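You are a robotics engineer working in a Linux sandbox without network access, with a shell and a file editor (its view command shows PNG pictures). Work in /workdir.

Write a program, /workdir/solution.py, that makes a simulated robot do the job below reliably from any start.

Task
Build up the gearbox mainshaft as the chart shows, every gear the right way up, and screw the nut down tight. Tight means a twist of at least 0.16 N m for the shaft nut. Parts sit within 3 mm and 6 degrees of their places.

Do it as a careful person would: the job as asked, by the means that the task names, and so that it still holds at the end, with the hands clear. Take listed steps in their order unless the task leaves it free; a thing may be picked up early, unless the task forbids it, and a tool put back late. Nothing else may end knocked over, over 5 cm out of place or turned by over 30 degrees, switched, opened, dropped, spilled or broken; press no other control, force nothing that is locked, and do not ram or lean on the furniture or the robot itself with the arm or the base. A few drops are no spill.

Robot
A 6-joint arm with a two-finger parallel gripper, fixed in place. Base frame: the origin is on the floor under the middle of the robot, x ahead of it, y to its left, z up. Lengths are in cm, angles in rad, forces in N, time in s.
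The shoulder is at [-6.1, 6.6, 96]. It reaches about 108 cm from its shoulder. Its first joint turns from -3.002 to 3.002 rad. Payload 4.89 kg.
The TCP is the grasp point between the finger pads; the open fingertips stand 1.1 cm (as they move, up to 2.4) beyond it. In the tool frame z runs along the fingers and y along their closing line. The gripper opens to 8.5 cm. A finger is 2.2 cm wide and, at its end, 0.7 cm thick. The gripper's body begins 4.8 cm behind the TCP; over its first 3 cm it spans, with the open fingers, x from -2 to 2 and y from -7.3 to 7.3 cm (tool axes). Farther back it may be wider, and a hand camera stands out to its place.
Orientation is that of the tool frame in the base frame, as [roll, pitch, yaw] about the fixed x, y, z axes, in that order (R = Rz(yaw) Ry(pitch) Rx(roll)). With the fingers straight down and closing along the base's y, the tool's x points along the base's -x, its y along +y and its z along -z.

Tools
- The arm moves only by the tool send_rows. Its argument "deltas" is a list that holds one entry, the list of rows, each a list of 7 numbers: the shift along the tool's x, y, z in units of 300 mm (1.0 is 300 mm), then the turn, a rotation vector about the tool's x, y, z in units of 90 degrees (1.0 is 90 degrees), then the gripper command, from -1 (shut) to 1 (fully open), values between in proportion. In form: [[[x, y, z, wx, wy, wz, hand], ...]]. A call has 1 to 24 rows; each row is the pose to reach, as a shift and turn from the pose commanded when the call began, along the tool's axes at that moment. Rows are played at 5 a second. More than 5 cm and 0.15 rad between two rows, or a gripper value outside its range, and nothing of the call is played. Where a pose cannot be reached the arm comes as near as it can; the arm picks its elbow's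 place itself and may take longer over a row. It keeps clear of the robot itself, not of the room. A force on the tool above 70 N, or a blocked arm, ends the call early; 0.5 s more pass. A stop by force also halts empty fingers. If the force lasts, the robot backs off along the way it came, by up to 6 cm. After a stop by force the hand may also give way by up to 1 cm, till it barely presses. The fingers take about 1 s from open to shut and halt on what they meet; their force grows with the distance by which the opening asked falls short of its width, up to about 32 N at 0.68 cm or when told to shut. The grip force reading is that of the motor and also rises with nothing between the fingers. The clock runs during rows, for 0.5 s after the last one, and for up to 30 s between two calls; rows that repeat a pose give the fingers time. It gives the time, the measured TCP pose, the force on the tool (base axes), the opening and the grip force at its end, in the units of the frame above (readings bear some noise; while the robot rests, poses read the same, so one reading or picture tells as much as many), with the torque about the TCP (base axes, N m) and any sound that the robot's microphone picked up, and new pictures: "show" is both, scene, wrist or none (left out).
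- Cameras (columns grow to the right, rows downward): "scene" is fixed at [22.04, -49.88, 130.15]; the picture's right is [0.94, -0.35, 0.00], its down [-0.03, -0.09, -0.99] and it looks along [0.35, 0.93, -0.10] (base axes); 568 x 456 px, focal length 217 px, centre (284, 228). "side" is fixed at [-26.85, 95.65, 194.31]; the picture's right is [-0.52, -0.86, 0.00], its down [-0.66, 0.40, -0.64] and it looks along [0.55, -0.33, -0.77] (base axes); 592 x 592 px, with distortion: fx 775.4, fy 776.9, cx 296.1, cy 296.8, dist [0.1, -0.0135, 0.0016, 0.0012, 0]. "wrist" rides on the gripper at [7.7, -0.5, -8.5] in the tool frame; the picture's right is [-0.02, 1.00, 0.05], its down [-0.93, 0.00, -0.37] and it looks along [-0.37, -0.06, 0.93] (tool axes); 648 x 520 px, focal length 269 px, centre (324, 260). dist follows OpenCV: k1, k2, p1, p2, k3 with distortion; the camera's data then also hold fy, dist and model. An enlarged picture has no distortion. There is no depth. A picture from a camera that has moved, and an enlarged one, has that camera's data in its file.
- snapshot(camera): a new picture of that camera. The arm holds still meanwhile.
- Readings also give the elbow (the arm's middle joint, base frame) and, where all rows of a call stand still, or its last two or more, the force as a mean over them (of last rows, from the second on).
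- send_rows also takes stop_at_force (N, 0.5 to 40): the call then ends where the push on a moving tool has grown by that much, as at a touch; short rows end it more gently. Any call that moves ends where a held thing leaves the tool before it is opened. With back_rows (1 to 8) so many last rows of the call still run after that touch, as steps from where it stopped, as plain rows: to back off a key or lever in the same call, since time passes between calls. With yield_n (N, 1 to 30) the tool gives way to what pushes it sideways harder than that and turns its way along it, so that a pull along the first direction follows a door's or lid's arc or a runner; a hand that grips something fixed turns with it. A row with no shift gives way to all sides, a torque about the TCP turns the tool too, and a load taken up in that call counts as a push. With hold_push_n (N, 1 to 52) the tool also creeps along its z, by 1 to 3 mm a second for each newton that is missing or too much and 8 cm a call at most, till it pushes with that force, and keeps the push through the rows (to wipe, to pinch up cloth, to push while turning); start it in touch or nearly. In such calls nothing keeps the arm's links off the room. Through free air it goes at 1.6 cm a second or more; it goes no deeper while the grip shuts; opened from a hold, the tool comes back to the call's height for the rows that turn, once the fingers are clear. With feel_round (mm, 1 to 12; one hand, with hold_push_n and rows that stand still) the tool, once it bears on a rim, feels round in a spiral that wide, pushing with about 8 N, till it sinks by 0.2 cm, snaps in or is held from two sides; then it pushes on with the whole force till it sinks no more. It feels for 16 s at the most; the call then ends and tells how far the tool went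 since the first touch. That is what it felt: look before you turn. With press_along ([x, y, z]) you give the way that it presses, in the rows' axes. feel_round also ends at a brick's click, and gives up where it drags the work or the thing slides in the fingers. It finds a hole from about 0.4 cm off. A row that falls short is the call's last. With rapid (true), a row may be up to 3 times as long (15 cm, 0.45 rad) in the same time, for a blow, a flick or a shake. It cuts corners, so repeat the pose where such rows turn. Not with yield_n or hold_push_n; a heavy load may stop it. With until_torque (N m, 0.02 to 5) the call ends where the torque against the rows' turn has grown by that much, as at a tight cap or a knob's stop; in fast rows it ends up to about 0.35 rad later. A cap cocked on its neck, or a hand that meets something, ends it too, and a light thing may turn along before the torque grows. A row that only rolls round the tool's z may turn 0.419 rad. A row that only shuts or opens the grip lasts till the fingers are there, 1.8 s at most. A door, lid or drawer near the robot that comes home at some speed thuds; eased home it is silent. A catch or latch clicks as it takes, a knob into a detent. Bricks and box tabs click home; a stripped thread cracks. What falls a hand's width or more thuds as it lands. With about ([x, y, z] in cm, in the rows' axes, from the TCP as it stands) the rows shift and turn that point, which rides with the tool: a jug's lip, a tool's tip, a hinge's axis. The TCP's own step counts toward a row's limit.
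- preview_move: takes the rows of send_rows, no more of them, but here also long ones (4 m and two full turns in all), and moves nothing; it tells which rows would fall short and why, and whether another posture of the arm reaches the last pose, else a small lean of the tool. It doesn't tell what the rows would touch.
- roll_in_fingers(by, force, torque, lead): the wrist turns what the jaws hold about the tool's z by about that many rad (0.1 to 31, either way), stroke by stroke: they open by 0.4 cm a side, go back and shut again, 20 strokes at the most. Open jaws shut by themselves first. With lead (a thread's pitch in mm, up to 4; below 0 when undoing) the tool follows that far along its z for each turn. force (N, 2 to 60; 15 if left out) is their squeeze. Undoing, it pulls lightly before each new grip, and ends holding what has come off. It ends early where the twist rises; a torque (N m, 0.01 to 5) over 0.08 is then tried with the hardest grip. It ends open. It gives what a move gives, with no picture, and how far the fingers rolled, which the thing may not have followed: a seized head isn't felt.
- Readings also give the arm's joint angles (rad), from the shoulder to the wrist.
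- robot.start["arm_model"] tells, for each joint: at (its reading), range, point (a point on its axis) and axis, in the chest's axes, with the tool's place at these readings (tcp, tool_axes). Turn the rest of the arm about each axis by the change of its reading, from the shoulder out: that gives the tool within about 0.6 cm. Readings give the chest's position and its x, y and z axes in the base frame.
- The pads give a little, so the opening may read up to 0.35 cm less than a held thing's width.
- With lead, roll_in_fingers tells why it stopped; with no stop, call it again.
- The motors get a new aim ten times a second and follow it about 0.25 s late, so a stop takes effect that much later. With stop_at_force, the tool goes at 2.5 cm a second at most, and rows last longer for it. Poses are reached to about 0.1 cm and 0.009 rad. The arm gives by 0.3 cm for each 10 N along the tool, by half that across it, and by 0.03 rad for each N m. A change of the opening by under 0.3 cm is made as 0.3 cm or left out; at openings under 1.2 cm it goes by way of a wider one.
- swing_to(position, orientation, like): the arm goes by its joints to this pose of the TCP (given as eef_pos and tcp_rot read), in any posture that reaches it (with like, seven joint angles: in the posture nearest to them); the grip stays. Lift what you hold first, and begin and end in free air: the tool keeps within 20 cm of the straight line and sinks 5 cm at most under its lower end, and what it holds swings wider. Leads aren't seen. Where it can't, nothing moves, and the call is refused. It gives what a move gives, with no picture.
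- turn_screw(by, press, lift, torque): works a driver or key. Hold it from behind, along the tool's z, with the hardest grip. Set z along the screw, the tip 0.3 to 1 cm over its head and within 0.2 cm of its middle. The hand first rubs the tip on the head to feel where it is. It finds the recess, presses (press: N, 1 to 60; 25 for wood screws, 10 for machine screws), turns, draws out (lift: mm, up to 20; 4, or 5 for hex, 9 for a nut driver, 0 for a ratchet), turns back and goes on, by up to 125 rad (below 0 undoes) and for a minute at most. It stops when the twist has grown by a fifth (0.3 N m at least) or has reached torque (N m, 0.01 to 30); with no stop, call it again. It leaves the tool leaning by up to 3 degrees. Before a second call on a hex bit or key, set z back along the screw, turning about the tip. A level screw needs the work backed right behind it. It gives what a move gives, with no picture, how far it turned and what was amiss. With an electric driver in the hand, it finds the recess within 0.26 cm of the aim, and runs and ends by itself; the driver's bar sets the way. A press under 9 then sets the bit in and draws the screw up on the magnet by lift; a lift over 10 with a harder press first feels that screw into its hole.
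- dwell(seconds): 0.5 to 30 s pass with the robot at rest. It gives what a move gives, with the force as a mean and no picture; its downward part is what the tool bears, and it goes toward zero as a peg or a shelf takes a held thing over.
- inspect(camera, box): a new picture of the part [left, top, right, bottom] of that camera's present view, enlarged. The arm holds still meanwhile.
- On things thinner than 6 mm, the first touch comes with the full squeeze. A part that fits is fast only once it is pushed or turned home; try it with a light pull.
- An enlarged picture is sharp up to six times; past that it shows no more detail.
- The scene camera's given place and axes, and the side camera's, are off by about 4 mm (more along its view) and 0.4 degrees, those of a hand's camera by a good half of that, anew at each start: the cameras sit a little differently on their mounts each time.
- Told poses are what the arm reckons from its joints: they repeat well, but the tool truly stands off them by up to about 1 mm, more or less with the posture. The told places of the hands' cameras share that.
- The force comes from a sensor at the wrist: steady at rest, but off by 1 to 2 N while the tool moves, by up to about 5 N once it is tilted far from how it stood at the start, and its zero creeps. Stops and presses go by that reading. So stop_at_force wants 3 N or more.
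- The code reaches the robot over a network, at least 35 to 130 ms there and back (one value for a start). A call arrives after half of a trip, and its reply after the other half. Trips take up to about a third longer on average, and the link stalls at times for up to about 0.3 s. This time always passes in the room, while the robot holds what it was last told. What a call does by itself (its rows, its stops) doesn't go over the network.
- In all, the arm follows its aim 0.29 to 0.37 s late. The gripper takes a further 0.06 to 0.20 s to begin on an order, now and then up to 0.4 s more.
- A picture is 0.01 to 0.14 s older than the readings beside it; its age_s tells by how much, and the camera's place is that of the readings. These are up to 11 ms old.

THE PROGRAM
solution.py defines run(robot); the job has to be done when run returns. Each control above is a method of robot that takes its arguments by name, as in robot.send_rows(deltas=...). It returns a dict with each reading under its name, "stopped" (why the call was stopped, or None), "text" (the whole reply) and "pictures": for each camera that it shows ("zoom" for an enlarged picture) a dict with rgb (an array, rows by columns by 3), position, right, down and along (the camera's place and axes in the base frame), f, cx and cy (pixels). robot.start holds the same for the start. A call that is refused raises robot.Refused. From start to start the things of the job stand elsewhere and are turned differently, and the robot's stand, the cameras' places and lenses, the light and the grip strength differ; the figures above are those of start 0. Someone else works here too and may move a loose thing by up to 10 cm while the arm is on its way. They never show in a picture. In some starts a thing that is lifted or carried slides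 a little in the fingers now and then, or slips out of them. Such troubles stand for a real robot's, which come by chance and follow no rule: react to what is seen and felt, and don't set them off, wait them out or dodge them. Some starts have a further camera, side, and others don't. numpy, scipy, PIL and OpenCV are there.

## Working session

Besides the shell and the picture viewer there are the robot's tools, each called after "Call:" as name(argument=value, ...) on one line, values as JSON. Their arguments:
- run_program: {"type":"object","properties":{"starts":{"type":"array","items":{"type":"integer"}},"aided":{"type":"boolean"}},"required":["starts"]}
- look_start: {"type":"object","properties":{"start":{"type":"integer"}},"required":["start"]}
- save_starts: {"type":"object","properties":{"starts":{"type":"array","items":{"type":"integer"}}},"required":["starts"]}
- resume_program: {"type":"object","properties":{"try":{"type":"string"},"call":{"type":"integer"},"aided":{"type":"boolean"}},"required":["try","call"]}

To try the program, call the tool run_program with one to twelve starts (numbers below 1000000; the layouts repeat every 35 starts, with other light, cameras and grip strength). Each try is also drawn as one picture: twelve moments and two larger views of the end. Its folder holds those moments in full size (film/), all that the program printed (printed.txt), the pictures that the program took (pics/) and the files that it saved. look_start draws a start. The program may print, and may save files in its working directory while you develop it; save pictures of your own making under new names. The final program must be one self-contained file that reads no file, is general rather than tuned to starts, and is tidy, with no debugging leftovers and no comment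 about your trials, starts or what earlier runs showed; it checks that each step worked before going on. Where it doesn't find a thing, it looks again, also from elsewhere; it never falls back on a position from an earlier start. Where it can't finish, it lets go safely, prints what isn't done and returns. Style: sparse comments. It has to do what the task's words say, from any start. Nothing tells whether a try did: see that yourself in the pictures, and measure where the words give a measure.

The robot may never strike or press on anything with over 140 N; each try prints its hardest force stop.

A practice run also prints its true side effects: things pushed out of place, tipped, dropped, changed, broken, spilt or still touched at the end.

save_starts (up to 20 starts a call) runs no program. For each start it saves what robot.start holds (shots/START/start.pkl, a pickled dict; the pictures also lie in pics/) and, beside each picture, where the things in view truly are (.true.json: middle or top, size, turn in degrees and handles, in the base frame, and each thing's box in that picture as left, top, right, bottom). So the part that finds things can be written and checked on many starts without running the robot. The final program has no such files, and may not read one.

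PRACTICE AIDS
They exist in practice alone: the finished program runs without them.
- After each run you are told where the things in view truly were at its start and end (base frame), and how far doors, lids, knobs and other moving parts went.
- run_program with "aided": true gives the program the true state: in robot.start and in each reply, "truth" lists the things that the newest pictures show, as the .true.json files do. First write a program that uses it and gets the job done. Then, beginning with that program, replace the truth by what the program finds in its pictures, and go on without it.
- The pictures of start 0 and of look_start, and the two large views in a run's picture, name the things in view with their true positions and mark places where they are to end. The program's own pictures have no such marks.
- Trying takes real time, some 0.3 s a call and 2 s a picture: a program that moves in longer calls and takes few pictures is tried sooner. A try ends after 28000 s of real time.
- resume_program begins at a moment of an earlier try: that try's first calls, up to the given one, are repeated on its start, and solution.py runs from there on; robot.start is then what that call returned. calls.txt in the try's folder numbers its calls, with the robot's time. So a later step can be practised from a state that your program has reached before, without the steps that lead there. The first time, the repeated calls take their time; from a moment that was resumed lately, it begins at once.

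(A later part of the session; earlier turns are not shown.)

```bash
cd /workdir; cat dev/vision0.py dev/log.py dev/exp5.py dev/tools.py dev/sec.sh dev/summ.py dev/st.py
```

```text
class View:
    """A picture with its camera; mount is the camera's shift and turn off its told pose, and the shaft may hide things."""

    def __init__(self, picture, mount=np.zeros(6), shaft=None):
        self.shaft = shaft
        self.told = np.array(picture['position'], float), np.column_stack([picture[k] for k in ('right', 'down', 'along')])
        self.f, self.centre = picture['f'], np.array([picture['cx'], picture['cy']])
        self.size = np.array(picture['rgb'].shape[1::-1])
        self.rgb = cv2.GaussianBlur(np.float32(picture['rgb']), (0, 0), 0.7) + 20
        self.adjust(mount)

    def adjust(self, mount):
        self.eye = self.told[0] + self.told[1] @ mount[:3]
        self.axes = self.told[1] @ Rot.from_rotvec(mount[3:]).as_matrix()

    def project(self, points):
        d = (points - self.eye) @ self.axes
        return self.centre + self.f * d[..., :2] / np.maximum(d[..., 2:], 1e-3)

    def scale(self, points):
        return self.f / np.maximum((points - self.eye) @ self.axes[:, 2], 1.)

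    def shows(self, pixels, margin=2):
        return np.all((pixels > margin) & (pixels < self.size - margin), axis=-1)

    def sample(self, pixels):
        flat = np.float32(np.clip(pixels, -9, 9999)).reshape(-1, pixels.shape[-2], 2) - 0.5
        return cv2.remap(self.rgb, flat, None, cv2.INTER_LINEAR, borderMode=cv2.BORDER_REPLICATE).reshape(*pixels.shape[:-1], 3)

    def tones(self, points):
        pixels = self.project(points)
        return np.log(self.sample(pixels)), self.shows(pixels)

    def normals(self, points, tangents):
        pixels = self.project(points)
        way = self.project(points + 0.01 * tangents) - pixels
        return pixels, way[:, ::-1] * [1, -1] / (np.linalg.norm(way, axis=1, keepdims=True) + 1e-9)

    def nearest_edges(self, pixels, normals, reach):
        """Offset along the normal, and strength, of the likeliest edge within reach of each pixel."""
        steps = np.arange(-int(reach.max()) - 3, int(reach.max()) + 4)
        line = pixels[:, None] + steps[:, None] * normals[:, None]
        strip = sum(self.sample(line + k * normals[:, None, ::-1] * [1, -1]) for k in (-1.2, 0, 1.2)) / 3
        slope = np.linalg.norm(strip[:, 2:] - strip[:, :-2], axis=-1)
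        before, here, after = slope[:, :-2], slope[:, 1:-1], slope[:, 2:]
        strength = saturate(here / np.linalg.norm(strip[:, 2:-2], axis=-1)) * (here >= before) * (here > after)
        offset = steps[2:-2] + (after - before) / np.maximum(2 * (2 * here - before - after), 1e-3)
        best = np.arange(len(pixels)), (strength * np.maximum(1 - (offset / reach[:, None]) ** 2, 0)).argmax(1)
        return offset[best], strength[best] * (np.abs(offset[best]) < reach)


def saturate(contrast):
    return contrast ** 2 / (contrast ** 2 + 0.07 ** 2)


def circle(n):
    a = np.arange(n) * 2 * np.pi / n
    return np.c_[np.cos(a), np.sin(a), np.zeros(n)]


class Lathe:
    """A solid of revolution. Its profile runs (radius, height, edge weight) up the bore, over the top and down outside."""

    def __init__(self, profile, hexagon=False):
        self.profile = np.array(profile, float)
        self.hexagon = hexagon

    def hides(self, points, eye):
        (r, z), (dr, dz) = self.profile[:, :2].T, (np.roll(self.profile, -1, 0) - self.profile)[:, :2].T
        ray = (eye - points) / np.linalg.norm(eye - points, axis=1, keepdims=True)
        rise = np.where(np.abs(ray[:, 2:]) < 1e-4, 1e-4, ray[:, 2:])
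        slope = (ray[:, :2] / rise)[:, None]
        start, span = points[:, None, :2] + (z - points[:, 2:])[..., None] * slope, dz[:, None] * slope
        a, b, c = (span ** 2).sum(-1) - dr ** 2 + 1e-12, (start * span).sum(-1) - r * dr, (start ** 2).sum(-1) - r ** 2
        s = (-b + np.array([[[-1]], [[1]]]) * np.sqrt(np.maximum(b * b - a * c, 0))) / a
        return ((b * b > a * c) & (s > 0) & (s < 1) & ((z + s * dz - points[:, 2:]) / rise > 0.04)).any(axis=(0, 2))

    def outline(self, eye, n=72):
        """Visible edge points for an eye in the solid's own frame: points, tangents, weights, profile index."""
        pieces, ring, flats = [], circle(n), circle(12)[1::2]
        for k, ((r, z, weight), (r2, z2, weight2)) in enumerate(zip(self.profile, np.roll(self.profile, -1, 0))):
            out = flats[(ring @ flats.T).argmax(1)] if self.hexagon and r > 1 else ring
            if weight > 0:
                pieces.append((r * ring / (ring * out).sum(1, keepdims=True) + z * UP, np.cross(UP, out), weight, k))
            if min(weight, weight2) >= 0 and z - z2 > 0.25 and not self.hexagon:
                s = np.linspace(0.1, 0.9, int(np.clip((z - z2) * n / 6, 3, n / 3)))[:, None]
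                grazing = (r + (eye[2] - z) * (r2 - r) / (z2 - z)) / (np.hypot(*eye[:2]) + 1e-9)
                for sign in (-1, 1) if abs(grazing) < 0.95 else ():
                    side = heading(np.arctan2(eye[1], eye[0]) + sign * np.arccos(grazing))
                    way = (r2 - r) * side + (z2 - z) * UP
                    pieces.append(((r + 1e-3) * side + z * UP + s * way, way + 0 * s, 1, -1 - k))
        rows = np.vstack([np.c_[p, t, np.full((len(p), 2), (weight, k))] for p, t, weight, k in pieces])
        rows = rows[~self.hides(rows[:, :3], eye)]
        return rows[:, :3], rows[:, 3:6], rows[:, 6], rows[:, 7].astype(int)

    def seen(self, view, p, R, n=72):
        """The outline as far as it lies in the view, with its pixels and their normals."""
        points, tangents, weights, index = self.outline((view.eye - p) @ R, n)
        pixels, normals = view.normals(p + points @ R.T, tangents @ R.T)
        keep = view.shows(pixels, 4)
        if view.shaft is not None and self is not SHAFT:
            keep &= ~SHAFT.hides(p + points @ R.T - view.shaft, view.eye - view.shaft)
        return points[keep], pixels[keep], normals[keep], weights[keep], index[keep]

    def support(self, view, p, R, shifts, slack):
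        """How well the picture's edges bear the outline out, for each of many shifts."""
        points, _, normals, weights, _ = self.seen(view, p, R, 36)
        if not len(points):
            return np.zeros(len(shifts))
        points = p + points @ R.T
        pixels, step = view.project(points + shifts[:, None]), normals * np.maximum(slack * view.scale(points), 1)[:, None]
        a, b = view.sample(pixels - step), view.sample(pixels + step)
        return saturate(np.linalg.norm(a - b, axis=-1) / np.linalg.norm(a + b, axis=-1)) @ weights / weights.sum()

    def fit(self, views, p, R, freedom, reaches, mount=None):
        """Moves the solid till its outline lies on the pictures' edges; with a mount given, the camera too.
        freedom holds the likely size of each shift and turn, along the solid's axes, and of the mount's six."""
        freedom = np.array(freedom, float)
        free, x = np.flatnonzero(freedom), np.zeros(len(freedom))

        def place(x):
            for view in views if mount is not None else ():
                view.adjust(mount + x[6:])
            return p + R @ x[:3], R @ Rot.from_rotvec(x[3:6]).as_matrix()

        def misses(x):
            at, axes = place(x)
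            return np.concatenate([((view.project(at + points @ axes.T) - found) * normals).sum(1) / spread
                                   for view, points, found, normals, spread, _ in matches])

        for reach in reaches:
            matches, total = [], 0
            at, axes = place(x)
            for view in views:
                points, pixels, normals, weights, _ = self.seen(view, at, axes)
                if len(points):
                    window = np.maximum(reach * view.scale(at + points @ axes.T), 1.5)
                    offset, strength = view.nearest_edges(pixels, normals, window)
                    matches.append((view, points, pixels + offset[:, None] * normals, normals, window / 2, weights * strength))
                    total += weights.sum()
            if not matches:
                return p, R, 0., x
            for _ in range(2):
                miss = misses(x)
                weight = np.concatenate([m[-1] for m in matches]) / (1 + miss ** 2 / 2) ** 2
                J = np.column_stack([(misses(x + 1e-3 * freedom * (np.arange(len(x)) == k)) - miss) / 1e-3 for k in free])
                H = J.T * weight / 10
                x[free] -= freedom[free] * np.linalg.solve(H @ J + np.eye(len(free)), H @ miss + x[free] / freedom[free])
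        return *place(x), weight.sum() / total, x


def sheet(centre, half, pitch):
    """A level square of points."""
    steps = np.arange(-round(half / pitch), round(half / pitch) + 1) * pitch
    return centre + np.stack([*np.meshgrid(steps, steps), np.zeros((len(steps),) * 2)], axis=-1)


def annulus(inner, outer, pitch):
    r = np.linalg.norm(sheet(np.zeros(3), outer, pitch), axis=-1)
    kernel = np.float32((r >= inner) & (r <= outer))
    return kernel / kernel.sum()


def spread(image, kernel):
    return cv2.filter2D(np.float32(image), -1, kernel, borderType=cv2.BORDER_CONSTANT)


def spot_plate(views, height):
    """Where a hand-sized red patch lies amid green."""
    points = sheet(np.r_[SHOULDER[:2], height], 115, 1.)
    total = np.zeros(points.shape[:2])
    for view in views:
        tones, shown = view.tones(points)
        r, g, b = np.moveaxis(tones - np.log(np.median(view.rgb / view.rgb[..., 1:2], axis=(0, 1))), -1, 0)
        red, green = shown & (r - g > 0.25), shown & (2 * g - r - b > 0.1) & (g - r > 0.05)
        around = annulus(11, 18, 1.)
        cover = spread(shown, around) + 0.1
        total += np.maximum(spread(red, annulus(0, 6, 1.)) - 3 * spread(red, around) / cover, 0) * spread(green, around) / cover
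    return points[np.unravel_index(total.argmax(), total.shape)] if total.max() > 0.12 else None


def measure_plate(view, guess):
    """Middle of the plate's top, at the height where it has its true size, and the way of its short side."""
    points, offsets = sheet(guess, 16, 0.15), sheet(np.zeros(3), 11, 0.15)
    tones, shown = view.tones(points)
    if shown.mean() < 0.5:
        return None
    redness = tones[..., 0] - tones[..., 1]
    votes = shown * np.sign(redness - np.mean(np.percentile(redness[shown], (50, 93))))

    def place(angle, size):
        score = spread(votes, np.float32(np.all(np.abs(offsets @ turned(angle))[..., :2] < np.array(PLATE[:2]) * size / 2, axis=-1)))
        return score.max() * 0.15 ** 2, angle, size, points.reshape(-1, 3)[score.argmax()]

    rough = max(place(angle, 1.) for angle in np.radians(np.arange(0, 180, 3)))[1]
    area, angle, size, middle = max(place(rough + angle, size) for angle in np.radians(np.arange(-3, 3.1, 0.75))
                                    for size in np.arange(0.9, 1.105, 0.01))
    middle = view.eye + (middle - view.eye) / size
    return (middle, heading(angle) * np.sign(heading(angle) @ (middle - SHOULDER))) if area > 0.35 * PLATE[0] * PLATE[1] else None


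def fit_shaft(wide, close, shaft):
    """The match, the shaft's foot and the camera's mount, from wide and close views from several sides."""
    def misses(x):
        top = shaft + 26 * UP + x[:3]
        for view in close:
            view.adjust(np.r_[x[3:], 0, 0, 0])
        return np.r_[np.ravel([(view.project(top) - seen) / view.scale(top) / 0.08 for view, seen in zip(close, sightings)]), x[3:] / 0.5]

    fits = []
    for span, reach in ((1.8, 0.4), (1.2, 0.25), (0.6, 0.15)):
        sightings = []
        for view in close:
            shifts = sheet(np.zeros(3), span, 0.05).reshape(-1, 3) @ view.axes.T
            sightings.append(view.project(shaft + 26 * UP + shifts[SHAFT.support(view, shaft, LEVEL, shifts, 0.05).argmax()]))
        x = least_squares(misses, least_squares(misses, np.zeros(6), loss='soft_l1').x, loss='cauchy').x
        mount = np.r_[x[3:], 0, 0, 0]
        shaft, _, match, change = SHAFT.fit(wide + close, shaft + x[:3], LEVEL, [1, 1, 1, 0, 0, 0, 0.25, 0.25, 0.4] + [0.005] * 3,
                                            np.geomspace(reach, 0.04, 20), mount)
        fits.append((match, shaft, mount + change[6:]))
    return max(fits, key=lambda fit: fit[0])


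def find_chart(views, shaft, way):
    """Middle of the white card's foot, behind the shaft, and the way it leans."""
    corners = np.array([(-21, 0), (21, 0), (21, 30), (-21, 30), (-21, 0)])
    rim = np.vstack([np.linspace(a, b, 12)[1:-1] for a, b in zip(corners, corners[1:])])
    inward = np.repeat([(0, 1), (-1, 0), (0, -1), (1, 0)], 10, axis=0)

    def place(feet, away, slack):
        face, score = np.array([np.cross(UP, away), 0.49 * away + 0.87 * UP]), 0
        for view in views:
            (inner, shown), (outer, _) = (view.tones(feet[:, None] + (rim + step * inward) @ face) for step in (slack, -slack))
            score += (shown * np.clip((inner - outer)[..., ::2].mean(-1) / 0.2, -1, 1)).sum(1)
        return score.max(), feet[score.argmax()], away

    foot, away = shaft + 22 * way, way
    for half, pitch, turn, slack in ((36, 0.8, 24, 0.7), (2, 0.2, 4, 0.35)):
        feet = sheet(foot, half, pitch).reshape(-1, 3)
        feet = feet[np.abs((feet - foot) @ way) < 14]
        _, foot, away = max((place(feet, turned(angle) @ away, slack) for angle in np.radians(np.linspace(-turn, turn, 17))),
                            key=lambda choice: choice[0])
    return foot, away


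def find_rails(views, shaft, way, things):
    """Ends of the brown strips that run along the given way."""
    points = shaft + 0.7 * UP + sheet(np.zeros(3), 56, 0.2) @ np.array([way, np.cross(UP, way), UP])
    brown = np.zeros(points.shape[:2], bool)
    for view in views:
        tones, shown = view.tones(points)
        warmth = tones[..., 0] - tones[..., 2]
        brown |= shown & (warmth > np.median(warmth[shown]) + 0.2)
    brown &= np.linalg.norm(points - shaft, axis=-1) > 12
    for thing in sorted(things, key=lambda thing: thing.p[2]):
        covered = np.linalg.norm((points - thing.p)[..., :2], axis=-1) < thing.kind.radius + 0.3 * thing.kind.height + 0.5
        brown[covered] = (thing.p[2] > shaft[2] + 0.6) & (np.abs((points[covered] - thing.p) @ np.cross(UP, way)) < 1.3)
    strips = cv2.morphologyEx(cv2.morphologyEx(np.uint8(brown), cv2.MORPH_CLOSE, np.ones((10, 3))), cv2.MORPH_OPEN, np.ones((7, 25)))
    count, labels = cv2.connectedComponents(strips)
    rails = []
    for spots in (points[labels == k] for k in range(1, count)):
        along = (spots - spots.mean(0)) @ way
        if np.ptp(spots @ np.cross(UP, way)) < 5:
            rails.append([spots.mean(0) + reach * way for reach in (along.min() + 0.8, along.max() - 0.8)])
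    return rails


import time as _time, traceback as _tb, pickle as _pk
np.set_printoptions(suppress=True, precision=2, linewidth=250)
_ARM = [None]; _TRUTH = [[]]; _N = [0]
def log(*a):
    with open('log.txt', 'a') as f: print('%6.1f' % (_ARM[0].reply['clock'] if _ARM[0] else 0), *a, file=f)
def say(tag=''):
    A = _ARM[0]; r = A.reply
    skip = ('clock','eef_pos','tcp_rot','contact_force','wrist_torque','gripper_width','grasp_force','joint angles','elbow','chest position','chest axes','mean force',"joints allow a turn about the tool's z of")
    log('  ', tag, '| F', A.force.round(1), 'T', r['wrist_torque'], 'w', A.width, 'g', r['grasp_force'], *[l[:300] for l in r['text'].split('\n') if l.split(':')[0] not in skip])
def true(kind, p, robot=None):
    T = list(_TRUTH[0])
    for cam in ('scene', 'side') if robot else ():
        if cam in robot.start['pictures']: T += robot.snapshot(camera=cam).get('truth', [])
    t = min((t for t in T if t['name'] == kind.name), key=lambda t: np.linalg.norm(t['centre'] - p), default=None)
    return 'true %s tilt %s' % (np.array(t['centre']) - p - [0, 0, kind.height / 2], t.get('tilt')) if t else ''
def keep(tag, view, *data):
    _N[0] += 1; A = _ARM[0]
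    with open('keep.pkl', 'ab') as f: _pk.dump((tag, {k: v for k, v in view.raw.items() if k != 'rgb'}, view.mount, A.p, A.R, A.width, A.reply['clock'], data + (view.shaft,)), f)
def _wrap(owner, name, show):
    f = owner[name] if isinstance(owner, dict) else getattr(owner, name)
    def g(*a, **k):
        r = f(*a, **k)
        s = show(r, *a, **k)
        if s: log(name, s)
        return r
    owner.__setitem__(name, g) if isinstance(owner, dict) else setattr(owner, name, g)
def _t(t): return t and '%s%s %s tilt %.0f m %.2f e %.2f' % (t.kind.name, '^' * t.kind.inverted, t.p, np.degrees(np.arccos(min(1, t.R[2, 2]))), t.match, t.evidence)
def _init(r, s, robot):
    _ARM[0] = s
    for name in ('inspect', 'snapshot'): _wrap(robot, name, lambda r, **k: _TRUTH.__setitem__(0, r.get('truth') or []))
_wrap(Arm, '__init__', _init)
_wrap(View, '__init__', lambda r, s, pic, mount=None, shaft=None: s.__dict__.update(raw=pic, mount=mount))
_wrap(globals(), 'find_chart', lambda r, v, S, w: '%s rel %s angle %.0f' % (r[0], np.array([w, np.cross(UP, w)]) @ (r[0] - S), np.degrees(np.arcsin(np.cross(w, r[1])[2]))))
_wrap(globals(), 'find_rails', lambda r, v, S, w, t: str([[(np.array([w, np.cross(UP, w)]) @ (e - S)).round(1).tolist() for e in x] for x in r]))
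_wrap(globals(), 'fit_shaft', lambda r, *a: '%.2f' % r[0])
_wrap(Bench, 'measure_shaft', lambda r, s, *a: '%s %s %s %s' % (r, s.shaft.round(3).tolist(), s.way.round(4).tolist(), s.mount.round(5).tolist()) if r else 'failed')
_wrap(Bench, 'note', lambda r, s, t: _t(t))

def run(robot):
    job = Job(robot); b = job.bench
    try:
        b.find_shaft(); b.survey()
        for name, seat in CHART:
            job.fit_part(name, seat)
        print('done cpu %.0f' % _time.process_time())
    except Exception as e:
        log(_tb.format_exc()); print('FAILED', repr(e))
import pickle, glob, json, sys, time, re
np.set_printoptions(suppress=True,precision=2,linewidth=200)
def pic(path):
    path=path.replace('.png','').replace('.json','')
    c=json.load(open(path+'.json')); c['rgb']=cv2.imread(path+'.png')[...,::-1].copy(); return c
def V(path,mount=np.zeros(6)):
    v=View(pic(path),mount); v.name=path.split('/')[-1][:-4]; return v
def canvas(v): return np.uint8(np.clip(v.rgb-20,0,255))[...,::-1].copy()
def dots(im,px,col=(255,0,255),r=1):
    for u in px:
        if np.all(np.abs(u)<3000): cv2.circle(im,(int((u[0]-.5)*16),int((u[1]-.5)*16)),int(r*16),col,-1,cv2.LINE_AA,4)
    return im
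def overlay(v,shape,p,R=np.eye(3),im=None,col=(255,0,255)):
    im=canvas(v) if im is None else im
    cv2.putText(im,getattr(v,'name',''),(3,14),0,.5,(0,255,255),1)
    return dots(im,shape.seen(v,p,R)[1],col)
def montage(ims,out,cols=3,scale=1.0):
    ims=[cv2.resize(i,None,fx=scale,fy=scale,interpolation=cv2.INTER_AREA) for i in ims]
    h=max(i.shape[0] for i in ims);w=max(i.shape[1] for i in ims)
    M=np.zeros((h*((len(ims)+cols-1)//cols),w*cols,3),np.uint8)
    for k,i in enumerate(ims): M[k//cols*h:k//cols*h+i.shape[0],k%cols*w:k%cols*w+i.shape[1]]=i
    cv2.imwrite(out,M)
def truth(s):
    T={}
    for c in ('side','wrist','scene'):
        for t in (lambda j: j['things'] if isinstance(j,dict) else j)(json.load(open(f'/workdir/shots/{s%35}/pics/000_{c}.true.json'))): T[(t['name'],tuple(t['centre']))]=t
    return list(T.values())
def profile_step(shape,cases,reach):
    """cases: (view,p,R). per-vertex (dr,dz,strength) and per-limb dr"""
    D={}
    for v,p,R in cases:
        pts,px,n,w,idx=shape.seen(v,p,R,144)
        if not len(pts): continue
        W=p+pts@R.T; sc=v.scale(W)
        o,st=v.nearest_edges(px,n,np.maximum(reach*sc,1.5))
        rad=pts*[1,1,0]; rad/=np.linalg.norm(rad,axis=1,keepdims=True)
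        gr=((v.project(W+.01*rad@R.T)-px)*n).sum(1)/.01; gz=((v.project(W+.01*R[:,2])-px)*n).sum(1)/.01
        for k in set(idx): D.setdefault(k,[]).append(np.c_[gr,gz,o,st][idx==k])
    out={}
    for k,rows in D.items():
        M=np.vstack(rows); J=M[:,:2] if k>=0 else M[:,:1]; x=np.zeros(J.shape[1])
        for _ in range(8):
            r=M[:,2]-J@x; w=M[:,3]/(1+r**2/2)**2
            x=np.linalg.solve((J.T*w)@J+100*np.eye(len(x)),(J.T*w)@M[:,2])
        out[k]=(x,w.mean(),len(M))
    return out
def kept(run):
    """entries of keep.pkl joined with their pictures"""
    import os
    if not os.path.exists(run+'/keep.pkl'): return []
    cams=[(f,json.load(open(f))) for f in sorted(glob.glob(run+'/pics/*_zoom.json'),key=lambda f:int(f.split('/')[-1].split('_')[0]))]
    out=[]; k=0
    with open(run+'/keep.pkl','rb') as f:
        while True:
            try: tag,cam,mount,p,R,w,clock,data=pickle.load(f)
            except EOFError: break
            j=next((j for j in range(k,len(cams)) if np.allclose(cams[j][1]['position'],cam['position'],atol=.011) and abs(cams[j][1]['cx']-cam['cx'])<.6 and abs(cams[j][1]['cy']-cam['cy'])<.6),None)
            if j is None: continue
            k=j+1; out.append(dict(tag=tag,cam=cam,mount=mount,p=p,R=R,w=w,clock=clock,data=data,file=cams[j][0][:-5]+'.png',run=run.split('/')[-1]))
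    return out
def store(run):
    import shutil,os
    E=kept(run); d='/workdir/data/'+run.split('/')[-1]; os.makedirs(d,exist_ok=True)
    for e in E: e['file']=shutil.copy(e['file'],d)
    pickle.dump(E,open(d+'/index.pkl','wb')); shutil.copy(run+'/log.txt',d); return len(E)
def stored(pattern='*',tag=None):
    return [e for f in sorted(glob.glob(f'/workdir/data/{pattern}/index.pkl')) for e in pickle.load(open(f,'rb')) if tag in (None,e['tag'])]
def EV(e):
    v=View(dict(e['cam'],rgb=cv2.imread(e['file'])[...,::-1].copy()),e['mount']); v.name='%s %.0f'%(e['run'],e['clock']); return v
# run start part [n]
sed -n "/===== $3/,\$p" /workdir/runs/$1_start$2/log.txt | sed -E 's/T \[[^]]*\] //; s/ g [0-9.]+//; s/stopped in row.*asked.*//' | head -${4:-30} | tail -n +${5:-1} | cut -c1-140
import sys,re,glob,numpy as np
np.set_printoptions(suppress=True,precision=2,linewidth=220)
what=sys.argv[2]
for f in sorted(glob.glob(f'/workdir/runs/{sys.argv[1]}_*/log.txt')):
    L=open(f).read().split('\n'); out=[]; seat=z=felt=None; n=0
    for l in L:
        m=re.search(r'===== (.*) ([\d.]+)$',l)
        if m: seat=float(m[2])
        m=re.search(r'(sank|STOP) z ([-\d.]+)',l)
        if m: z=float(m[2]); n+=m[1]=='STOP'
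        m=re.search(r'felt ([-\d.]+)',l)
        if m: felt=float(m[1])
        m=re.search(r'SEATED \[(.*?)\] m ([\d.]+)',l)
        if m:
            out.append(dict(land=100*(z-seat),seen=100*float(m[1].split()[2]),match=100*float(m[2]),felt=100*(felt or 0),stops=n)[what]); n=0; felt=None
    print(f.split('/')[-2][9:].rjust(5),what,' '.join('%3.0f'%v for v in out))
for f in ('motion','vision0','parts','tools'): exec(open(f'/workdir/dev/{f}.py').read())
print([store(r) for r in sorted(glob.glob(f'/workdir/runs/{sys.argv[1]}_*'))])
```

View /workdir/start0/pics/000_side.png

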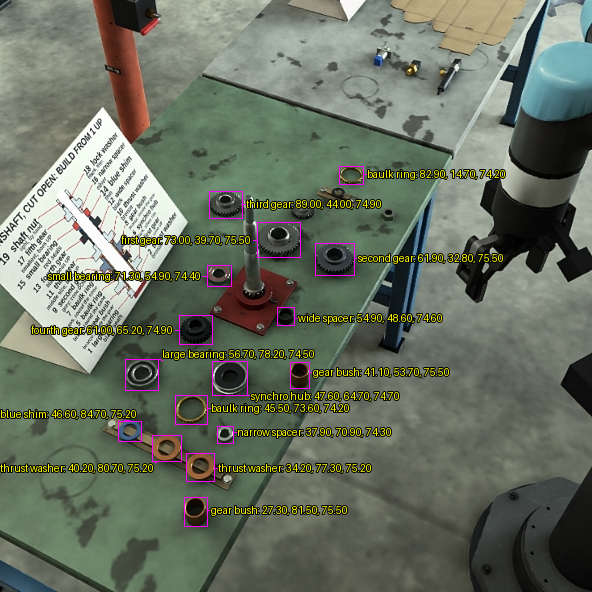

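```bash
cd /workdir; ls runs; ls runs/012_start1; sh dev/sec.sh 012 1 'second gear' 70
```

```text
003_start0
004_start0
005_start0
006_start0
007_start0
008_start0
008_start15
008_start16
008_start20
008_start3
008_start9
009_start1
009_start15
009_start26
009_start27
009_start33
009_start9
010_start0
010_start1
010_start27
010_start9
011_start27
012_start0
012_start1
012_start2
012_start4
012_start5
012_start6
012_start7
012_start9
calls.txt
film
film.png
keep.pkl
log.txt
pics
printed.txt
solution.py
 433.2 ===== second gear 10.8
 433.2   grasp lean 46 turn 126 free 1.45 shaft 0.92 of 24
 442.8   look [ 0.06  0.03 -0.02] m 0.75 true [-0.05  0.02  0.08] tilt 0
 446.6    down [-0.01 -0.04 -0.03] | F [ 1.  -0.9  0. ] w 8.52
 448.3    shut | F [ 0.5 -1.6  0.2] w 7.84
 449.8    lifted | F [ 0.7 -1.1 -5.3] w 7.84
 456.4   in hand [0.09 0.   0.09] tilt 0.1 m 0.77 true [-0.03  0.04  0.14] tilt 0 
 465.1    sank z 15.08 off [0.08 0.04] | F [-0.2 -0.3 -5.9] w 7.84
 465.1   in hand [-0.01 -0.   -0.01] tilt 0.1 m 0.77 true [-0.19  0.07 -0.02] tilt 0 
 467.7     probe +0.63 at +0.675 [ 0.14 -0.31 -0.07]
 469.0     probe +0.73 at +0.675 [-1.06 -0.48  0.35]
 470.3     probe +0.83 at +0.681 [-5.87 -1.03 -1.42]
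 472.4     probe -0.63 at -0.443 [6.32 0.68 0.93]
 472.4   felt 0.119 play 0.562 of 0.525
 477.4    STOP z 13.07 off [0.02 0.04] | F [-2.  -0.9 -7.2] w 7.84 
 477.4   in hand [ 0.02 -0.03  0.01] tilt 0.6 m 0.71 true [-0.15 -0.03  0.08] tilt 0 
 479.8      pressed z 13.04 off [0.01 0.02] | F [-0.9 -2.  -6.6] w 7.84
 482.9    STOP z 12.42 off [0.02 0.03] | F [-1.5 -0.9 -6.9] w 7.84 
 482.9   in hand [-0.02  0.01 -0.01] tilt 0.1 m 0.75 true [-0.16  0.07  0.04] tilt 0 
 485.2      pressed z 12.34 off [0.04 0.02] | F [-1.7 -1.4 -6.4] w 7.84
 488.2    STOP z 12.04 off [0.03 0.  ] | F [-2.2 -0.8 -7. ] w 7.84 
 488.2   in hand [-0.  0. -0.] tilt 0.0 m 0.77 true [-0.11  0.07  0.02] tilt 0 
 490.5      pressed z 11.94 off [-0.01  0.03] | F [-0.5 -2.5 -6.5] w 7.84
 493.5    STOP z 11.58 off [ 0.02 -0.02] | F [-1.8 -1.3 -7.2] w 7.84 
 493.5   in hand [0.02 0.01 0.02] tilt -0.5 m 0.71 true [-0.09  0.06 -0.02] tilt 0 
 495.8      pressed z 11.52 off [0.   0.03] | F [ 0.1 -3.6 -5.9] w 7.84
 498.9    STOP z 11.39 off [ 0.   -0.02] | F [-1.  -1.5 -5.4] w 7.84 
 498.9   in hand [-0.02  0.01 -0.01] tilt -0.1 m 0.76 true [-0.18  0.03 -0.03] tilt 0 
 501.2      pressed z 11.28 off [-0.01 -0.01] | F [-0.6 -1.2 -1.2] w 7.84
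 504.2    STOP z 11.24 off [ 0.02 -0.03] | F [-1.3 -0.9 -4.9] w 7.84 
 504.2   in hand [ 0.36 -0.02  0.01] tilt 1.5 m 0.66 true [-0.19  0.05  0.02] tilt 0 SLID
 506.6      pressed z 11.25 off [ 0.33 -0.06] | F [ 8.9 -3.1 -1.4] w 7.84
 507.9 SETBACK it sticks on the shaft
 507.9 ===== second gear 10.8
 516.4   grasp lean 46 turn -28 free 1.45 shaft 0.92 of 103
 516.4   lay down at [56.51 19.89 73.94]
 524.8    STOP z 0.38 off [ 0.1  -0.02] | F [ 0.  -1.3 -6.1] w 7.84 
 528.0 note second gear [56.51 19.89 73.94] tilt 0 m 0.00 e 0.00
 528.0   grasp lean 46 turn -28 free 1.45 shaft 0.92 of 103
 532.4   look [-0.34 -0.21  0.02] m 0.77 true [0.03 0.02 0.04] tilt 0
 536.3    down [0.   0.06 0.04] | F [ 0.  -0.5 -0.4] w 8.52
 538.0    shut | F [-0.3 -0.9 -0. ] w 7.8
 539.5    lifted | F [-0.2 -0.3 -6.8] w 7.8
 544.1   in hand [ 0.14 -0.02 -0.08] tilt -0.1 m 0.78 true [-0.02 -0.04 -0.03] tilt 0 
 552.8    sank z 15.14 off [0.06 0.06] | F [-0.3 -0.3 -6.5] w 7.8
 552.8   in hand [-0.01 -0.01 -0.02] tilt -0.1 m 0.76 true [-0.18  0.05  0.02] tilt 0 
 555.3     probe +0.63 at +0.375 [-7.32 -0.31  0.55]
 557.4     probe -0.63 at -0.136 [14.51  1.14 -0.99]
 557.4   felt 0.119 play 0.256 of 0.525
 564.4    STOP z 10.76 off [0.   0.01] | F [-1.  -0.8 -4.8] w 7.8 
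 567.5   SEATED [-0.04  0.03  0.01] m 0.73 [(0.01, 0.73), (0.24, 0.3), (0.6, 0.16), (0.87, 0.17)] true [-0.01  0.11  0.06] tilt 0
 567.5 ===== thrust washer 14.2
 567.5   grasp lean 42 turn 7 free 0.58 shaft 1.15 of 90
 572.6   look [0.08 0.04 0.02] m 0.96 true [-0.03  0.01  0.05] tilt 0
 576.5    down [ 0.11  0.05 -0.03] | F [-0.3 -1.  -0.7] w 6.04
 578.4    shut | F [-0.3 -0.8 -0.4] w 4.76
 579.8    lifted | F [ 0.4 -1.  -1.9] w 4.76
 585.0   in hand [-0.08 -0.02  0.04] tilt -0.0 m 0.87 true [-0.13 -0.02  0.06] tilt 0 
 593.8    sank z 15.26 off [0.01 0.05] | F [-0.  -0.5 -0.8] w 4.76
 593.8   in hand [-0.02  0.01  0.03] tilt -0.1 m 0.83 true [-0.02  0.06 -0.01] tilt 0 
 596.0     probe +0.33 at +0.268 [-2.36 -0.85 -0.27]
 597.7     probe -0.33 at -0.215 [ 2.17 -0.41 -0.81]
 597.7   felt 0.026 play 0.242 of 0.225
 602.2    STOP z 14.24 off [0.05 0.  ] | F [ 0.2 -0.7 -0.2] w 4.76 
 605.6   SEATED [0.03 0.04 0.03] m 0.87 [(0.03, 0.87), (0.16, 0.33), (0.54, 0.13), (0.89, 0.07)] true [0.09 0.11 0.06] tilt 0
 605.6 ===== third gear 14.6
 605.6   grasp lean 44 turn -14 free 1.60 shaft 1.14 of 135
 610.0   look [ 0.04 -0.    0.01] m 0.81 true [0.03 0.01 0.05] tilt 0
 613.9    down [ 0.09  0.06 -0.  ] | F [-0.2 -0.2 -0.5] w 8.24
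 616.0    shut | F [-0.1 -0.4 -0.1] w 6.99
```

```bash
cd /workdir; for s in 2 5 9; do echo "--- $s"; sh dev/sec.sh 012 $s 'second gear' 60 | sed -n '1,/thrust washer/p' | grep -v "in hand\|down\|shut\|lifted\|note\|look" | head -34; done; for s in 0 1 27 9; do echo "--- 010 $s"; sh dev/sec.sh 010 $s 'second gear' 60 | sed -n '1,/thrust washer/p' | grep  "grasp\|felt\|STOP\|sank"; done
```

```text
--- 2
 443.7 ===== second gear 10.8
 443.7   grasp lean 46 turn -21 free 1.23 shaft 0.92 of 90
 468.5    sank z 15.05 off [0.08 0.01] | F [ 1.3 -2.5 -4.5] w 7.84
 471.0     probe +0.63 at +0.650 [-0.3   0.45  0.03]
 472.3     probe +0.73 at +0.660 [-4.25  0.28 -0.43]
 474.4     probe -0.63 at -0.447 [ 3.48  0.79 -0.19]
 474.4   felt 0.107 play 0.553 of 0.525
 479.3    STOP z 13.25 off [0.05 0.01] | F [ 0.1 -2.6 -6. ] w 7.84 
 481.6      pressed z 13.22 off [0.07 0.01] | F [ 1.1 -2.3 -4.9] w 7.84
 484.6    STOP z 12.89 off [-0. -0.] | F [-0.6 -3.  -6.1] w 7.84 
 486.8      pressed z 12.82 off [ 0.02 -0.  ] | F [-0.6 -3.2 -5.4] w 7.84
 489.8    STOP z 12.46 off [-0.03 -0.01] | F [-0.7 -3.2 -6.5] w 7.84 
 492.1      pressed z 12.36 off [-0.01 -0.04] | F [-1.3 -3.4 -5. ] w 7.84
 495.1    STOP z 11.89 off [0.   0.02] | F [-0.2 -3.  -5.8] w 7.84 
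 497.4      pressed z 11.85 off [-0.    0.06] | F [-0.2 -2.9 -4.7] w 7.84
 500.4    STOP z 11.69 off [-0.01  0.01] | F [-0.7 -3.3 -6.5] w 7.84 
 502.7      pressed z 11.73 off [-0.02 -0.02] | F [-1.1 -5.7 -4.7] w 7.84
 505.6    STOP z 11.69 off [ 0.03 -0.01] | F [-0.6 -3.3 -4.5] w 7.84 
 508.0      pressed z 11.68 off [ 0.02 -0.01] | F [-0.5 -5.7 -0.7] w 7.84
 509.1 SETBACK it sticks on the shaft
 509.1 ===== second gear 10.8
 517.5   grasp lean 46 turn -21 free 1.25 shaft 0.92 of 108
 525.0    STOP z 0.85 off [0.1  0.01] | F [ 0.8 -0.8 -5.8] w 7.84 
 528.2   grasp lean 46 turn -21 free 1.25 shaft 0.92 of 108
 552.2    sank z 15.12 off [0.1  0.05] | F [ 1.  -1.6 -5.1] w 7.84
 554.7     probe +0.63 at +0.370 [-8.66 -0.81  0.46]
 556.8     probe -0.63 at -0.130 [13.24 -0.22 -0.54]
 556.8   felt 0.120 play 0.250 of 0.525
 563.6    STOP z 10.81 off [ 0.03 -0.01] | F [ 0.  -2.5 -3.5] w 7.84 
 567.0   SEATED [-0.02 -0.01  0.02] m 0.80 [(0.02, 0.8), (0.23, 0.33), (0.59, 0.21), (0.89, 0.15)] true [-0.03  0.01  0.04] tilt 0
 567.0 ===== thrust washer 14.2
--- 5
 433.3 ===== second gear 10.8
 433.3   grasp lean 42 turn 0 free 1.53 shaft 0.49 of 52
 459.1    sank z 15.10 off [0.02 0.09] | F [ 2.9  0.2 -3.2] w 7.84
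 461.6     probe +0.63 at +0.594 [-0.29  0.81 -0.84]
 462.9     probe +0.73 at +0.626 [-1.57  0.86 -0.91]
 465.0     probe -0.63 at -0.462 [5.27 0.85 0.82]
 465.0   felt 0.082 play 0.544 of 0.525
 470.1    STOP z 13.38 off [0.02 0.04] | F [ 2.  -1.5 -4.4] w 7.84 
 472.3      pressed z 13.31 off [-0.02  0.06] | F [ 3.9  0.2 -3.3] w 7.84
 475.5    STOP z 12.92 off [0.02 0.02] | F [ 5.7 -0.3 -5.5] w 7.84 
 477.8      pressed z 12.79 off [-0.01 -0.03] | F [ 5.1 -0.6 -3.3] w 7.84
 481.0    STOP z 12.41 off [0.05 0.03] | F [ 2.2 -0.3 -4.7] w 7.84 
 483.2      pressed z 12.30 off [-0.01 -0.03] | F [ 4.4 -0.6 -3.8] w 7.84
 486.3    STOP z 12.00 off [-0.   -0.01] | F [ 5.5 -1.5 -5.8] w 7.84 
 488.6      pressed z 11.99 off [0.03 0.03] | F [ 5.9  1.  -3.7] w 7.84
 491.6    STOP z 11.78 off [0.06 0.04] | F [ 2.5  0.1 -4.1] w 7.84 
 493.9      pressed z 11.67 off [0.02 0.02] | F [ 2.1 -0.9 -3.3] w 7.84
 496.9    STOP z 11.57 off [0.01 0.04] | F [ 2.3  0.3 -4.6] w 7.84 
 499.1      pressed z 11.55 off [-0.01 -0.01] | F [ 2.9 -2.9 -2.8] w 7.84
 500.3 SETBACK it sticks on the shaft
 500.3 ===== second gear 10.8
 508.9   grasp lean 42 turn 0 free 1.54 shaft 0.49 of 113
 518.1    STOP z 0.56 off [-0.01  0.08] | F [ 1.2 -1.  -4.2] w 7.84 
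 521.5   grasp lean 42 turn 0 free 1.54 shaft 0.49 of 113
 545.9    sank z 15.11 off [0.07 0.08] | F [ 2.7 -0.2 -4.1] w 7.84
 548.4     probe +0.63 at +0.372 [-9.29 -1.09 -1.17]
 550.5     probe -0.63 at -0.139 [13.14  0.66 -1.14]
 550.5   felt 0.117 play 0.256 of 0.525
 557.3    STOP z 10.87 off [0.02 0.03] | F [ 1.7 -0.4 -1.5] w 7.84 
 560.7   SEATED [-0.01  0.03 -0.01] m 0.80 [(-0.01, 0.8), (0.26, 0.26), (0.6, 0.14), (0.86, 0.17)] true [0.   0.09 0.07] tilt 0
 560.7 ===== thrust washer 14.2
--- 9
 484.7 ===== second gear 10.8
 484.7   grasp lean 44 turn -28 free 1.42 shaft 0.68 of 25
 509.2    sank z 15.14 off [-0.01 -0.07] | F [ 0.6  1.9 -5.8] w 7.84
 511.8     probe +0.63 at +0.623 [ 0.04 -0.07 -0.15]
 513.1     probe +0.73 at +0.674 [-0.52  0.08 -0.05]
 514.4     probe +0.83 at +0.674 [-4.62  0.26  0.46]
 516.5     probe -0.63 at -0.384 [6.6  0.49 1.19]
 516.5   felt 0.145 play 0.529 of 0.525
 521.4    STOP z 13.39 off [ 0.01 -0.07] | F [ 0.1  2.7 -7.3] w 7.84 
 523.6      pressed z 13.32 off [-0.   -0.02] | F [ 0.1  4.7 -6.4] w 7.84
 526.7    STOP z 12.83 off [ 0.03 -0.04] | F [-0.2  3.4 -7.3] w 7.84 
 529.0      pressed z 12.66 off [ 0.01 -0.02] | F [ 1.1  4.9 -6.5] w 7.84
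 532.2    STOP z 12.36 off [0.06 0.03] | F [ 0.5  2.8 -7.3] w 7.84 
 534.5      pressed z 12.24 off [-0.01 -0.02] | F [ 0.7  3.7 -6. ] w 7.84
 537.5    STOP z 12.17 off [0.01 0.02] | F [ 0.   2.8 -7.2] w 7.84 
 539.9      pressed z 12.02 off [0.06 0.03] | F [ 3.1  4.8 -5.7] w 7.84
 542.9    STOP z 11.79 off [ 0.03 -0.01] | F [ 0.9  2.9 -6.9] w 7.84 
 545.2      pressed z 11.71 off [ 0.02 -0.01] | F [ 0.5  5.  -6. ] w 7.84
 548.2    STOP z 11.58 off [ 0.02 -0.02] | F [-0.7  3.3 -5.9] w 7.84 
 550.5      pressed z 11.54 off [-0.1  -0.01] | F [-2.2  5.7 -3.5] w 7.84
 551.6 SETBACK it sticks on the shaft
 551.6 ===== second gear 10.8
 560.0   grasp lean 44 turn 0 free 1.43 shaft 0.68 of 102
 568.2    STOP z 0.68 off [-0.06 -0.1 ] | F [ 0.3  2.  -6.8] w 7.84 
 571.8   grasp lean 44 turn 0 free 1.43 shaft 0.68 of 102
 595.0    sank z 15.12 off [-0.03 -0.07] | F [ 0.6  2.  -6.8] w 7.84
 597.6     probe +0.63 at +0.408 [-5.67  0.48 -0.2 ]
 599.7     probe -0.63 at -0.175 [16.09  0.97  0.5 ]
 599.7   felt 0.117 play 0.291 of 0.525
 606.6    STOP z 10.76 off [-0.07 -0.  ] | F [ 2.   1.4 -4.2] w 7.84 
 609.8   SEATED [-0.04 -0.01 -0.03] m 0.73 [(-0.03, 0.73), (0.26, 0.29), (0.59, 0.12), (0.86, 0.12)] true [-0.06  0.04  0.11] tilt 0
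 609.8 ===== thrust washer 14.2
--- 010 0
--- 010 1
--- 010 27
 597.6   grasp lean 46 turn 63 free 0.29 shaft 0.92 of 2
 646.7   felt 0.003 play 0.580 of 0.525
 651.6    sank z 13.78 off [ 0.01 -0.  ] df [0.03 0.21 1.49] | F [ 1.4 -1.1 -3.8] w 7.8
 654.2    sank z 11.06 off [ 0.02 -0.01] df [-0.28  0.11  3.86] | F [ 1.1 -1.2 -1.4] w 7.8
--- 010 9
```

```bash
cd /workdir; python3 dev/summ.py 012 stops; python3 dev/summ.py 012 land; for s in 6 9; do echo "--- $s"; sh dev/sec.sh 012 $s 'third gear' 100 | sed -n '1,/wide spacer/p' | grep -v "down \[\|shut\|note\|look" | head -48; done
```

```text
    0 stops   1   1   1   1   1   1
    1 stops   1   1   1   1   1   1   1   1   8   1   3   1   1   1   1   1   1   2   1
    2 stops   2   1   1   1   1   1   1   1   8   1   1   1   1   1   2   1   1   1   2
    4 stops   1   1   1   1   1   1   1  10   8   1   1   2   2   1
    5 stops   1   1   1   1   1   2   1   1   8   1   2   1   3   1   2   2   1   1   1
    6 stops   1   1   1   1   1   2   1   1   8   1  10   1   1   1   1   1   1   1   2
    7 stops   1   1   1   1   1   2   2   1  15
    9 stops   1   1   1   1   1   2   1   1   8   1  23   1   1   1   1   1   1   1   1
    0 land   5  65   5   1   3   3
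    1 land   3  60  35  -1   3   7  23   3  -4   4   6   5   0  48   3   1   3  20   5
    2 land   5  62   4   2   8   7  22   8   1   5   5   2   6  51   6   0   4  21   6
    4 land   4  69   0   1   5   4  29   4   0   3  -1   6   3  42
    5 land   7  54   4   4   7   8  34   4   7   9   4   4   3  59  21  -3   2  23   5
    6 land   9  58   1   0   3   4  31   2  -2   5  22   3   4  12   3  -2  -2  38   1
    7 land   3  64   5   3   5   6  32   5   4
    9 land   3  57   5   2   3   5  29   2  -4   0   1   4   3  54   4  -3  -1  28   3
--- 6
 630.9 ===== third gear 14.6
 630.9   grasp lean 44 turn -7 free 1.37 shaft 1.14 of 158
 642.9    lifted | F [ 0.2 -0.7 -4. ] w 7.04
 647.7   in hand [ 0.12 -0.02  0.06] tilt 0.5 m 0.86 true [ 0.04 -0.11  0.11] tilt 0 
 653.2    sank z 22.64 off [-0.13  0.03] | F [ 0.6 -0.2 -3.9] w 7.04
 653.2   in hand [-0.03  0.01  0.01] tilt 0.4 m 0.88 true [-0.04 -0.09  0.08] tilt 0 
 655.4     probe +0.53 at +0.380 [-0.85  0.35 -0.78]
 656.8     probe +0.62 at +0.537 [-2.16  0.08 -0.41]
 658.7     probe -0.53 at -0.380 [8.95 0.55 0.35]
 658.7   felt 0.079 play 0.459 of 0.425
 663.3    STOP z 21.55 off [-0.04 -0.02] | F [ 0.7 -0.3 -4.5] w 7.0 
 663.3   in hand [ 0.02  0.01 -0.03] tilt 0.2 m 0.89 true [-0.01 -0.07  0.08] tilt 1 
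 665.2      pressed z 21.53 off [-0.05 -0.02] | F [2.2 2.2 0.1] w 7.0
 667.7    STOP z 21.64 off [-0.1  -0.02] | F [ 0.3 -0.3 -4.5] w 7.0 
 667.7   in hand [-0.1  -0.   -0.05] tilt 1.0 m 0.79 true [-0.11 -0.13  0.09] tilt 2 
 669.9      pressed z 21.42 off [-0.09  0.01] | F [-0.5 -0.4 -4.2] w 7.0
 672.8    STOP z 21.49 off [-0.07 -0.02] | F [ 0.3  0.1 -4.6] w 7.0 
 672.8   in hand [ 0.05  0.   -0.01] tilt 0.6 m 0.74 true [ 0.05 -0.03  0.13] tilt 3 
 674.9      pressed z 21.48 off [-0.02 -0.01] | F [2.4 2.6 0.1] w 7.0
 677.8    STOP z 21.40 off [-0.02  0.03] | F [ 1.4  1.8 -3.9] w 7.0 
 677.8   in hand [-0.14 -0.   -0.11] tilt 1.2 m 0.65 true [-0.07 -0.06  0.12] tilt 6 
 679.9      pressed z 21.12 off [-0.07 -0.02] | F [ 0.3  0.6 -4. ] w 7.0
 682.8    STOP z 21.26 off [-0.04 -0.01] | F [ 0.8 -0.4 -4.5] w 7.0 
 682.8   in hand [0.27 0.03 0.24] tilt -8.9 m 0.73 true [0.01 0.01 0.26] tilt 9 SLID
 682.8 SETBACK it has shifted too far in the fingers
 682.8 ===== third gear 14.6
 687.9   grasp lean 44 turn -7 free 1.37 shaft 1.14 of 135
 687.9   lay down at [52.27 48.79 74.28]
 695.9    STOP z 0.89 off [ 0.01 -0.04] | F [ 0.7 -0.5 -3.4] w 7.0 
 699.1   grasp lean 44 turn -7 free 1.37 shaft 1.14 of 135
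 710.0    lifted | F [-0.1 -0.1 -5.4] w 7.04
 714.6   in hand [ 0.21 -0.03  0.04] tilt 0.4 m 0.88 true [ 0.06 -0.    0.07] tilt 0 SLID
 720.1    sank z 22.62 off [-0.12 -0.08] | F [-0.2 -0.3 -4.1] w 7.04
 720.1   in hand [-0.16  0.01 -0.03] tilt 0.4 m 0.89 true [-0.18 -0.08 -0.  ] tilt 0 
 722.4     probe +0.53 at +0.476 [-0.25  0.23 -0.37]
 723.7     probe +0.62 at +0.493 [-0.27  0.33 -0.36]
 725.1     probe +0.72 at +0.505 [-4.06 -1.22 -0.64]
 727.2     probe -0.53 at -0.392 [ 6.94 -0.99 -0.85]
 727.2   felt 0.057 play 0.449 of 0.425
 732.2    STOP z 20.54 off [-0.04 -0.04] | F [ 0.2  0.5 -4.9] w 7.04 
 732.2   in hand [ 0.04  0.   -0.  ] tilt 0.4 m 0.89 true [ 0.   -0.06  0.09] tilt 0 
 734.3      pressed z 20.30 off [-0.02 -0.06] | F [ 2.5  1.  -3.6] w 7.04
 737.8    STOP z 19.35 off [0.02 0.02] | F [ 2.4  2.  -6.1] w 7.04 
 737.8   in hand [ 0.21 -0.01  0.04] tilt 0.1 m 0.89 true [-0.04 -0.06  0.08] tilt 0 SLID
 739.8      pressed z 19.39 off [0.22 0.01] | F [ 8.1  5.  -2.2] w 7.04
 743.1    STOP z 19.17 off [ 0.01 -0.01] | F [ 1.2  2.1 -5.4] w 7.04 
 743.1   in hand [-0.03 -0.02 -0.03] tilt 1.1 m 0.89 true [-0.26 -0.11  0.05] tilt 1 
 745.0      pressed z 19.07 off [-0.03 -0.02] | F [ 1.5  2.7 -3.7] w 7.04
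--- 9
 653.4 ===== third gear 14.6
 653.4   grasp lean 44 turn -28 free 1.18 shaft 1.14 of 123
 664.4    lifted | F [ 0.9  1.4 -4.7] w 7.0
 669.5   in hand [ 0.29  0.01 -0.01] tilt -0.8 m 0.79 true [ 0.02 -0.01  0.02] tilt 0 SLID
 674.8    sank z 22.58 off [-0.03 -0.04] | F [ 0.6  2.1 -4.4] w 7.0
 674.8   in hand [ 0.16  0.01 -0.04] tilt 0.9 m 0.84 true [-0.22  0.07  0.12] tilt 0 
 676.9     probe +0.53 at +0.458 [-0.08  0.19 -0.39]
 678.2     probe +0.62 at +0.582 [-0.26  0.08 -0.4 ]
 679.5     probe +0.72 at +0.664 [-0.3   0.07 -0.4 ]
 680.8     probe +0.82 at +0.786 [-0.19  0.21 -0.32]
 682.1     probe +0.92 at +0.871 [-1.01  0.18 -0.18]
 684.2     probe -0.53 at +0.018 [18.2   1.63 -0.26]
 684.2   felt 0.444 play 0.426 of 0.425
 689.2    STOP z 21.12 off [0.01 0.01] | F [-0.1  3.1 -5.1] w 7.0 
 689.2   in hand [ 0.02 -0.01 -0.05] tilt 2.3 m 0.84 true [-0.4   0.03  0.09] tilt 1 SLID
 691.2      pressed z 20.83 off [0.   0.02] | F [ 3.6  4.1 -3.1] w 7.0
 694.5    STOP z 20.64 off [-0.01 -0.02] | F [ 0.3  2.8 -4.9] w 7.0 
 694.5   in hand [ 0.04 -0.   -0.01] tilt 0.4 m 0.83 true [-0.39  0.14  0.17] tilt 1 
 696.6      pressed z 20.51 off [ 0.05 -0.04] | F [ 3.9  3.9 -3.7] w 7.0
 699.8    STOP z 20.36 off [0.01 0.  ] | F [ 3.5  3.5 -4.7] w 7.0 
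 699.8   in hand [0.01 0.02 0.  ] tilt -0.1 m 0.83 true [-0.46  0.17  0.15] tilt 2 
 701.5      pressed z 20.22 off [0.01 0.04] | F [ 4.3  3.7 -2.8] w 7.0
 704.7    STOP z 19.89 off [ 0.02 -0.02] | F [ 3.3  4.1 -5.1] w 7.0 
 704.7   in hand [-0.01  0.01  0.04] tilt -0.0 m 0.85 true [-0.48  0.15  0.12] tilt 1 
 706.5      pressed z 19.83 off [0.02 0.02] | F [ 4.6  4.1 -3.2] w 7.0
 709.6    STOP z 19.64 off [-0.   -0.01] | F [ 0.3  3.2 -4.9] w 7.0 
 709.6   in hand [-0.02 -0.01 -0.  ] tilt -0.4 m 0.86 true [-0.48  0.13  0.07] tilt 1 
 711.3      pressed z 19.50 off [-0.02 -0.05] | F [ 1.7  4.4 -3.7] w 7.0
 714.6    STOP z 18.90 off [-0.02  0.03] | F [ 0.3  3.8 -4.4] w 7.0 
 714.6   in hand [-0.02 -0.02  0.02] tilt -0.5 m 0.86 true [-0.45  0.13  0.11] tilt 1 
 716.3      pressed z 18.79 off [-0.04  0.01] | F [ 1.3  5.3 -3.6] w 7.0
 717.4 SETBACK it sticks on the shaft
 717.4 ===== third gear 14.6
 722.9   grasp lean 44 turn 0 free 1.18 shaft 1.14 of 135
 722.9   lay down at [ 72.36 -22.64  73.89]
 732.5    STOP z -0.01 off [-0.06 -0.08] | F [ 0.6  2.2 -3.7] w 7.0 
 735.6   grasp lean 44 turn 0 free 1.18 shaft 1.14 of 135
 746.0    lifted | F [ 0.3  1.4 -5.1] w 7.04
 750.5   in hand [ 0.26  0.01 -0.06] tilt 1.1 m 0.79 true [0.03 0.01 0.07] tilt 0 SLID
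 755.8    sank z 22.62 off [-0.06 -0.07] | F [ 0.5  2.2 -4.6] w 7.04
 755.8   in hand [0.04 0.01 0.04] tilt 1.0 m 0.85 true [-0.18 -0.01  0.09] tilt 0 
 757.9     probe +0.53 at +0.456 [-0.12 -0.1  -0.16]
 759.2     probe +0.62 at +0.570 [-0.35 -0.31 -0.01]
 760.5     probe +0.72 at +0.643 [-0.36 -0.34  0.03]
 761.8     probe +0.82 at +0.693 [-2.77 -0.06  0.07]
 763.9     probe -0.53 at -0.161 [12.45  1.35 -0.72]
 763.9   felt 0.266 play 0.427 of 0.425
 768.4    STOP z 21.55 off [-0.   -0.02] | F [ 0.6  2.3 -4.3] w 7.04 
```

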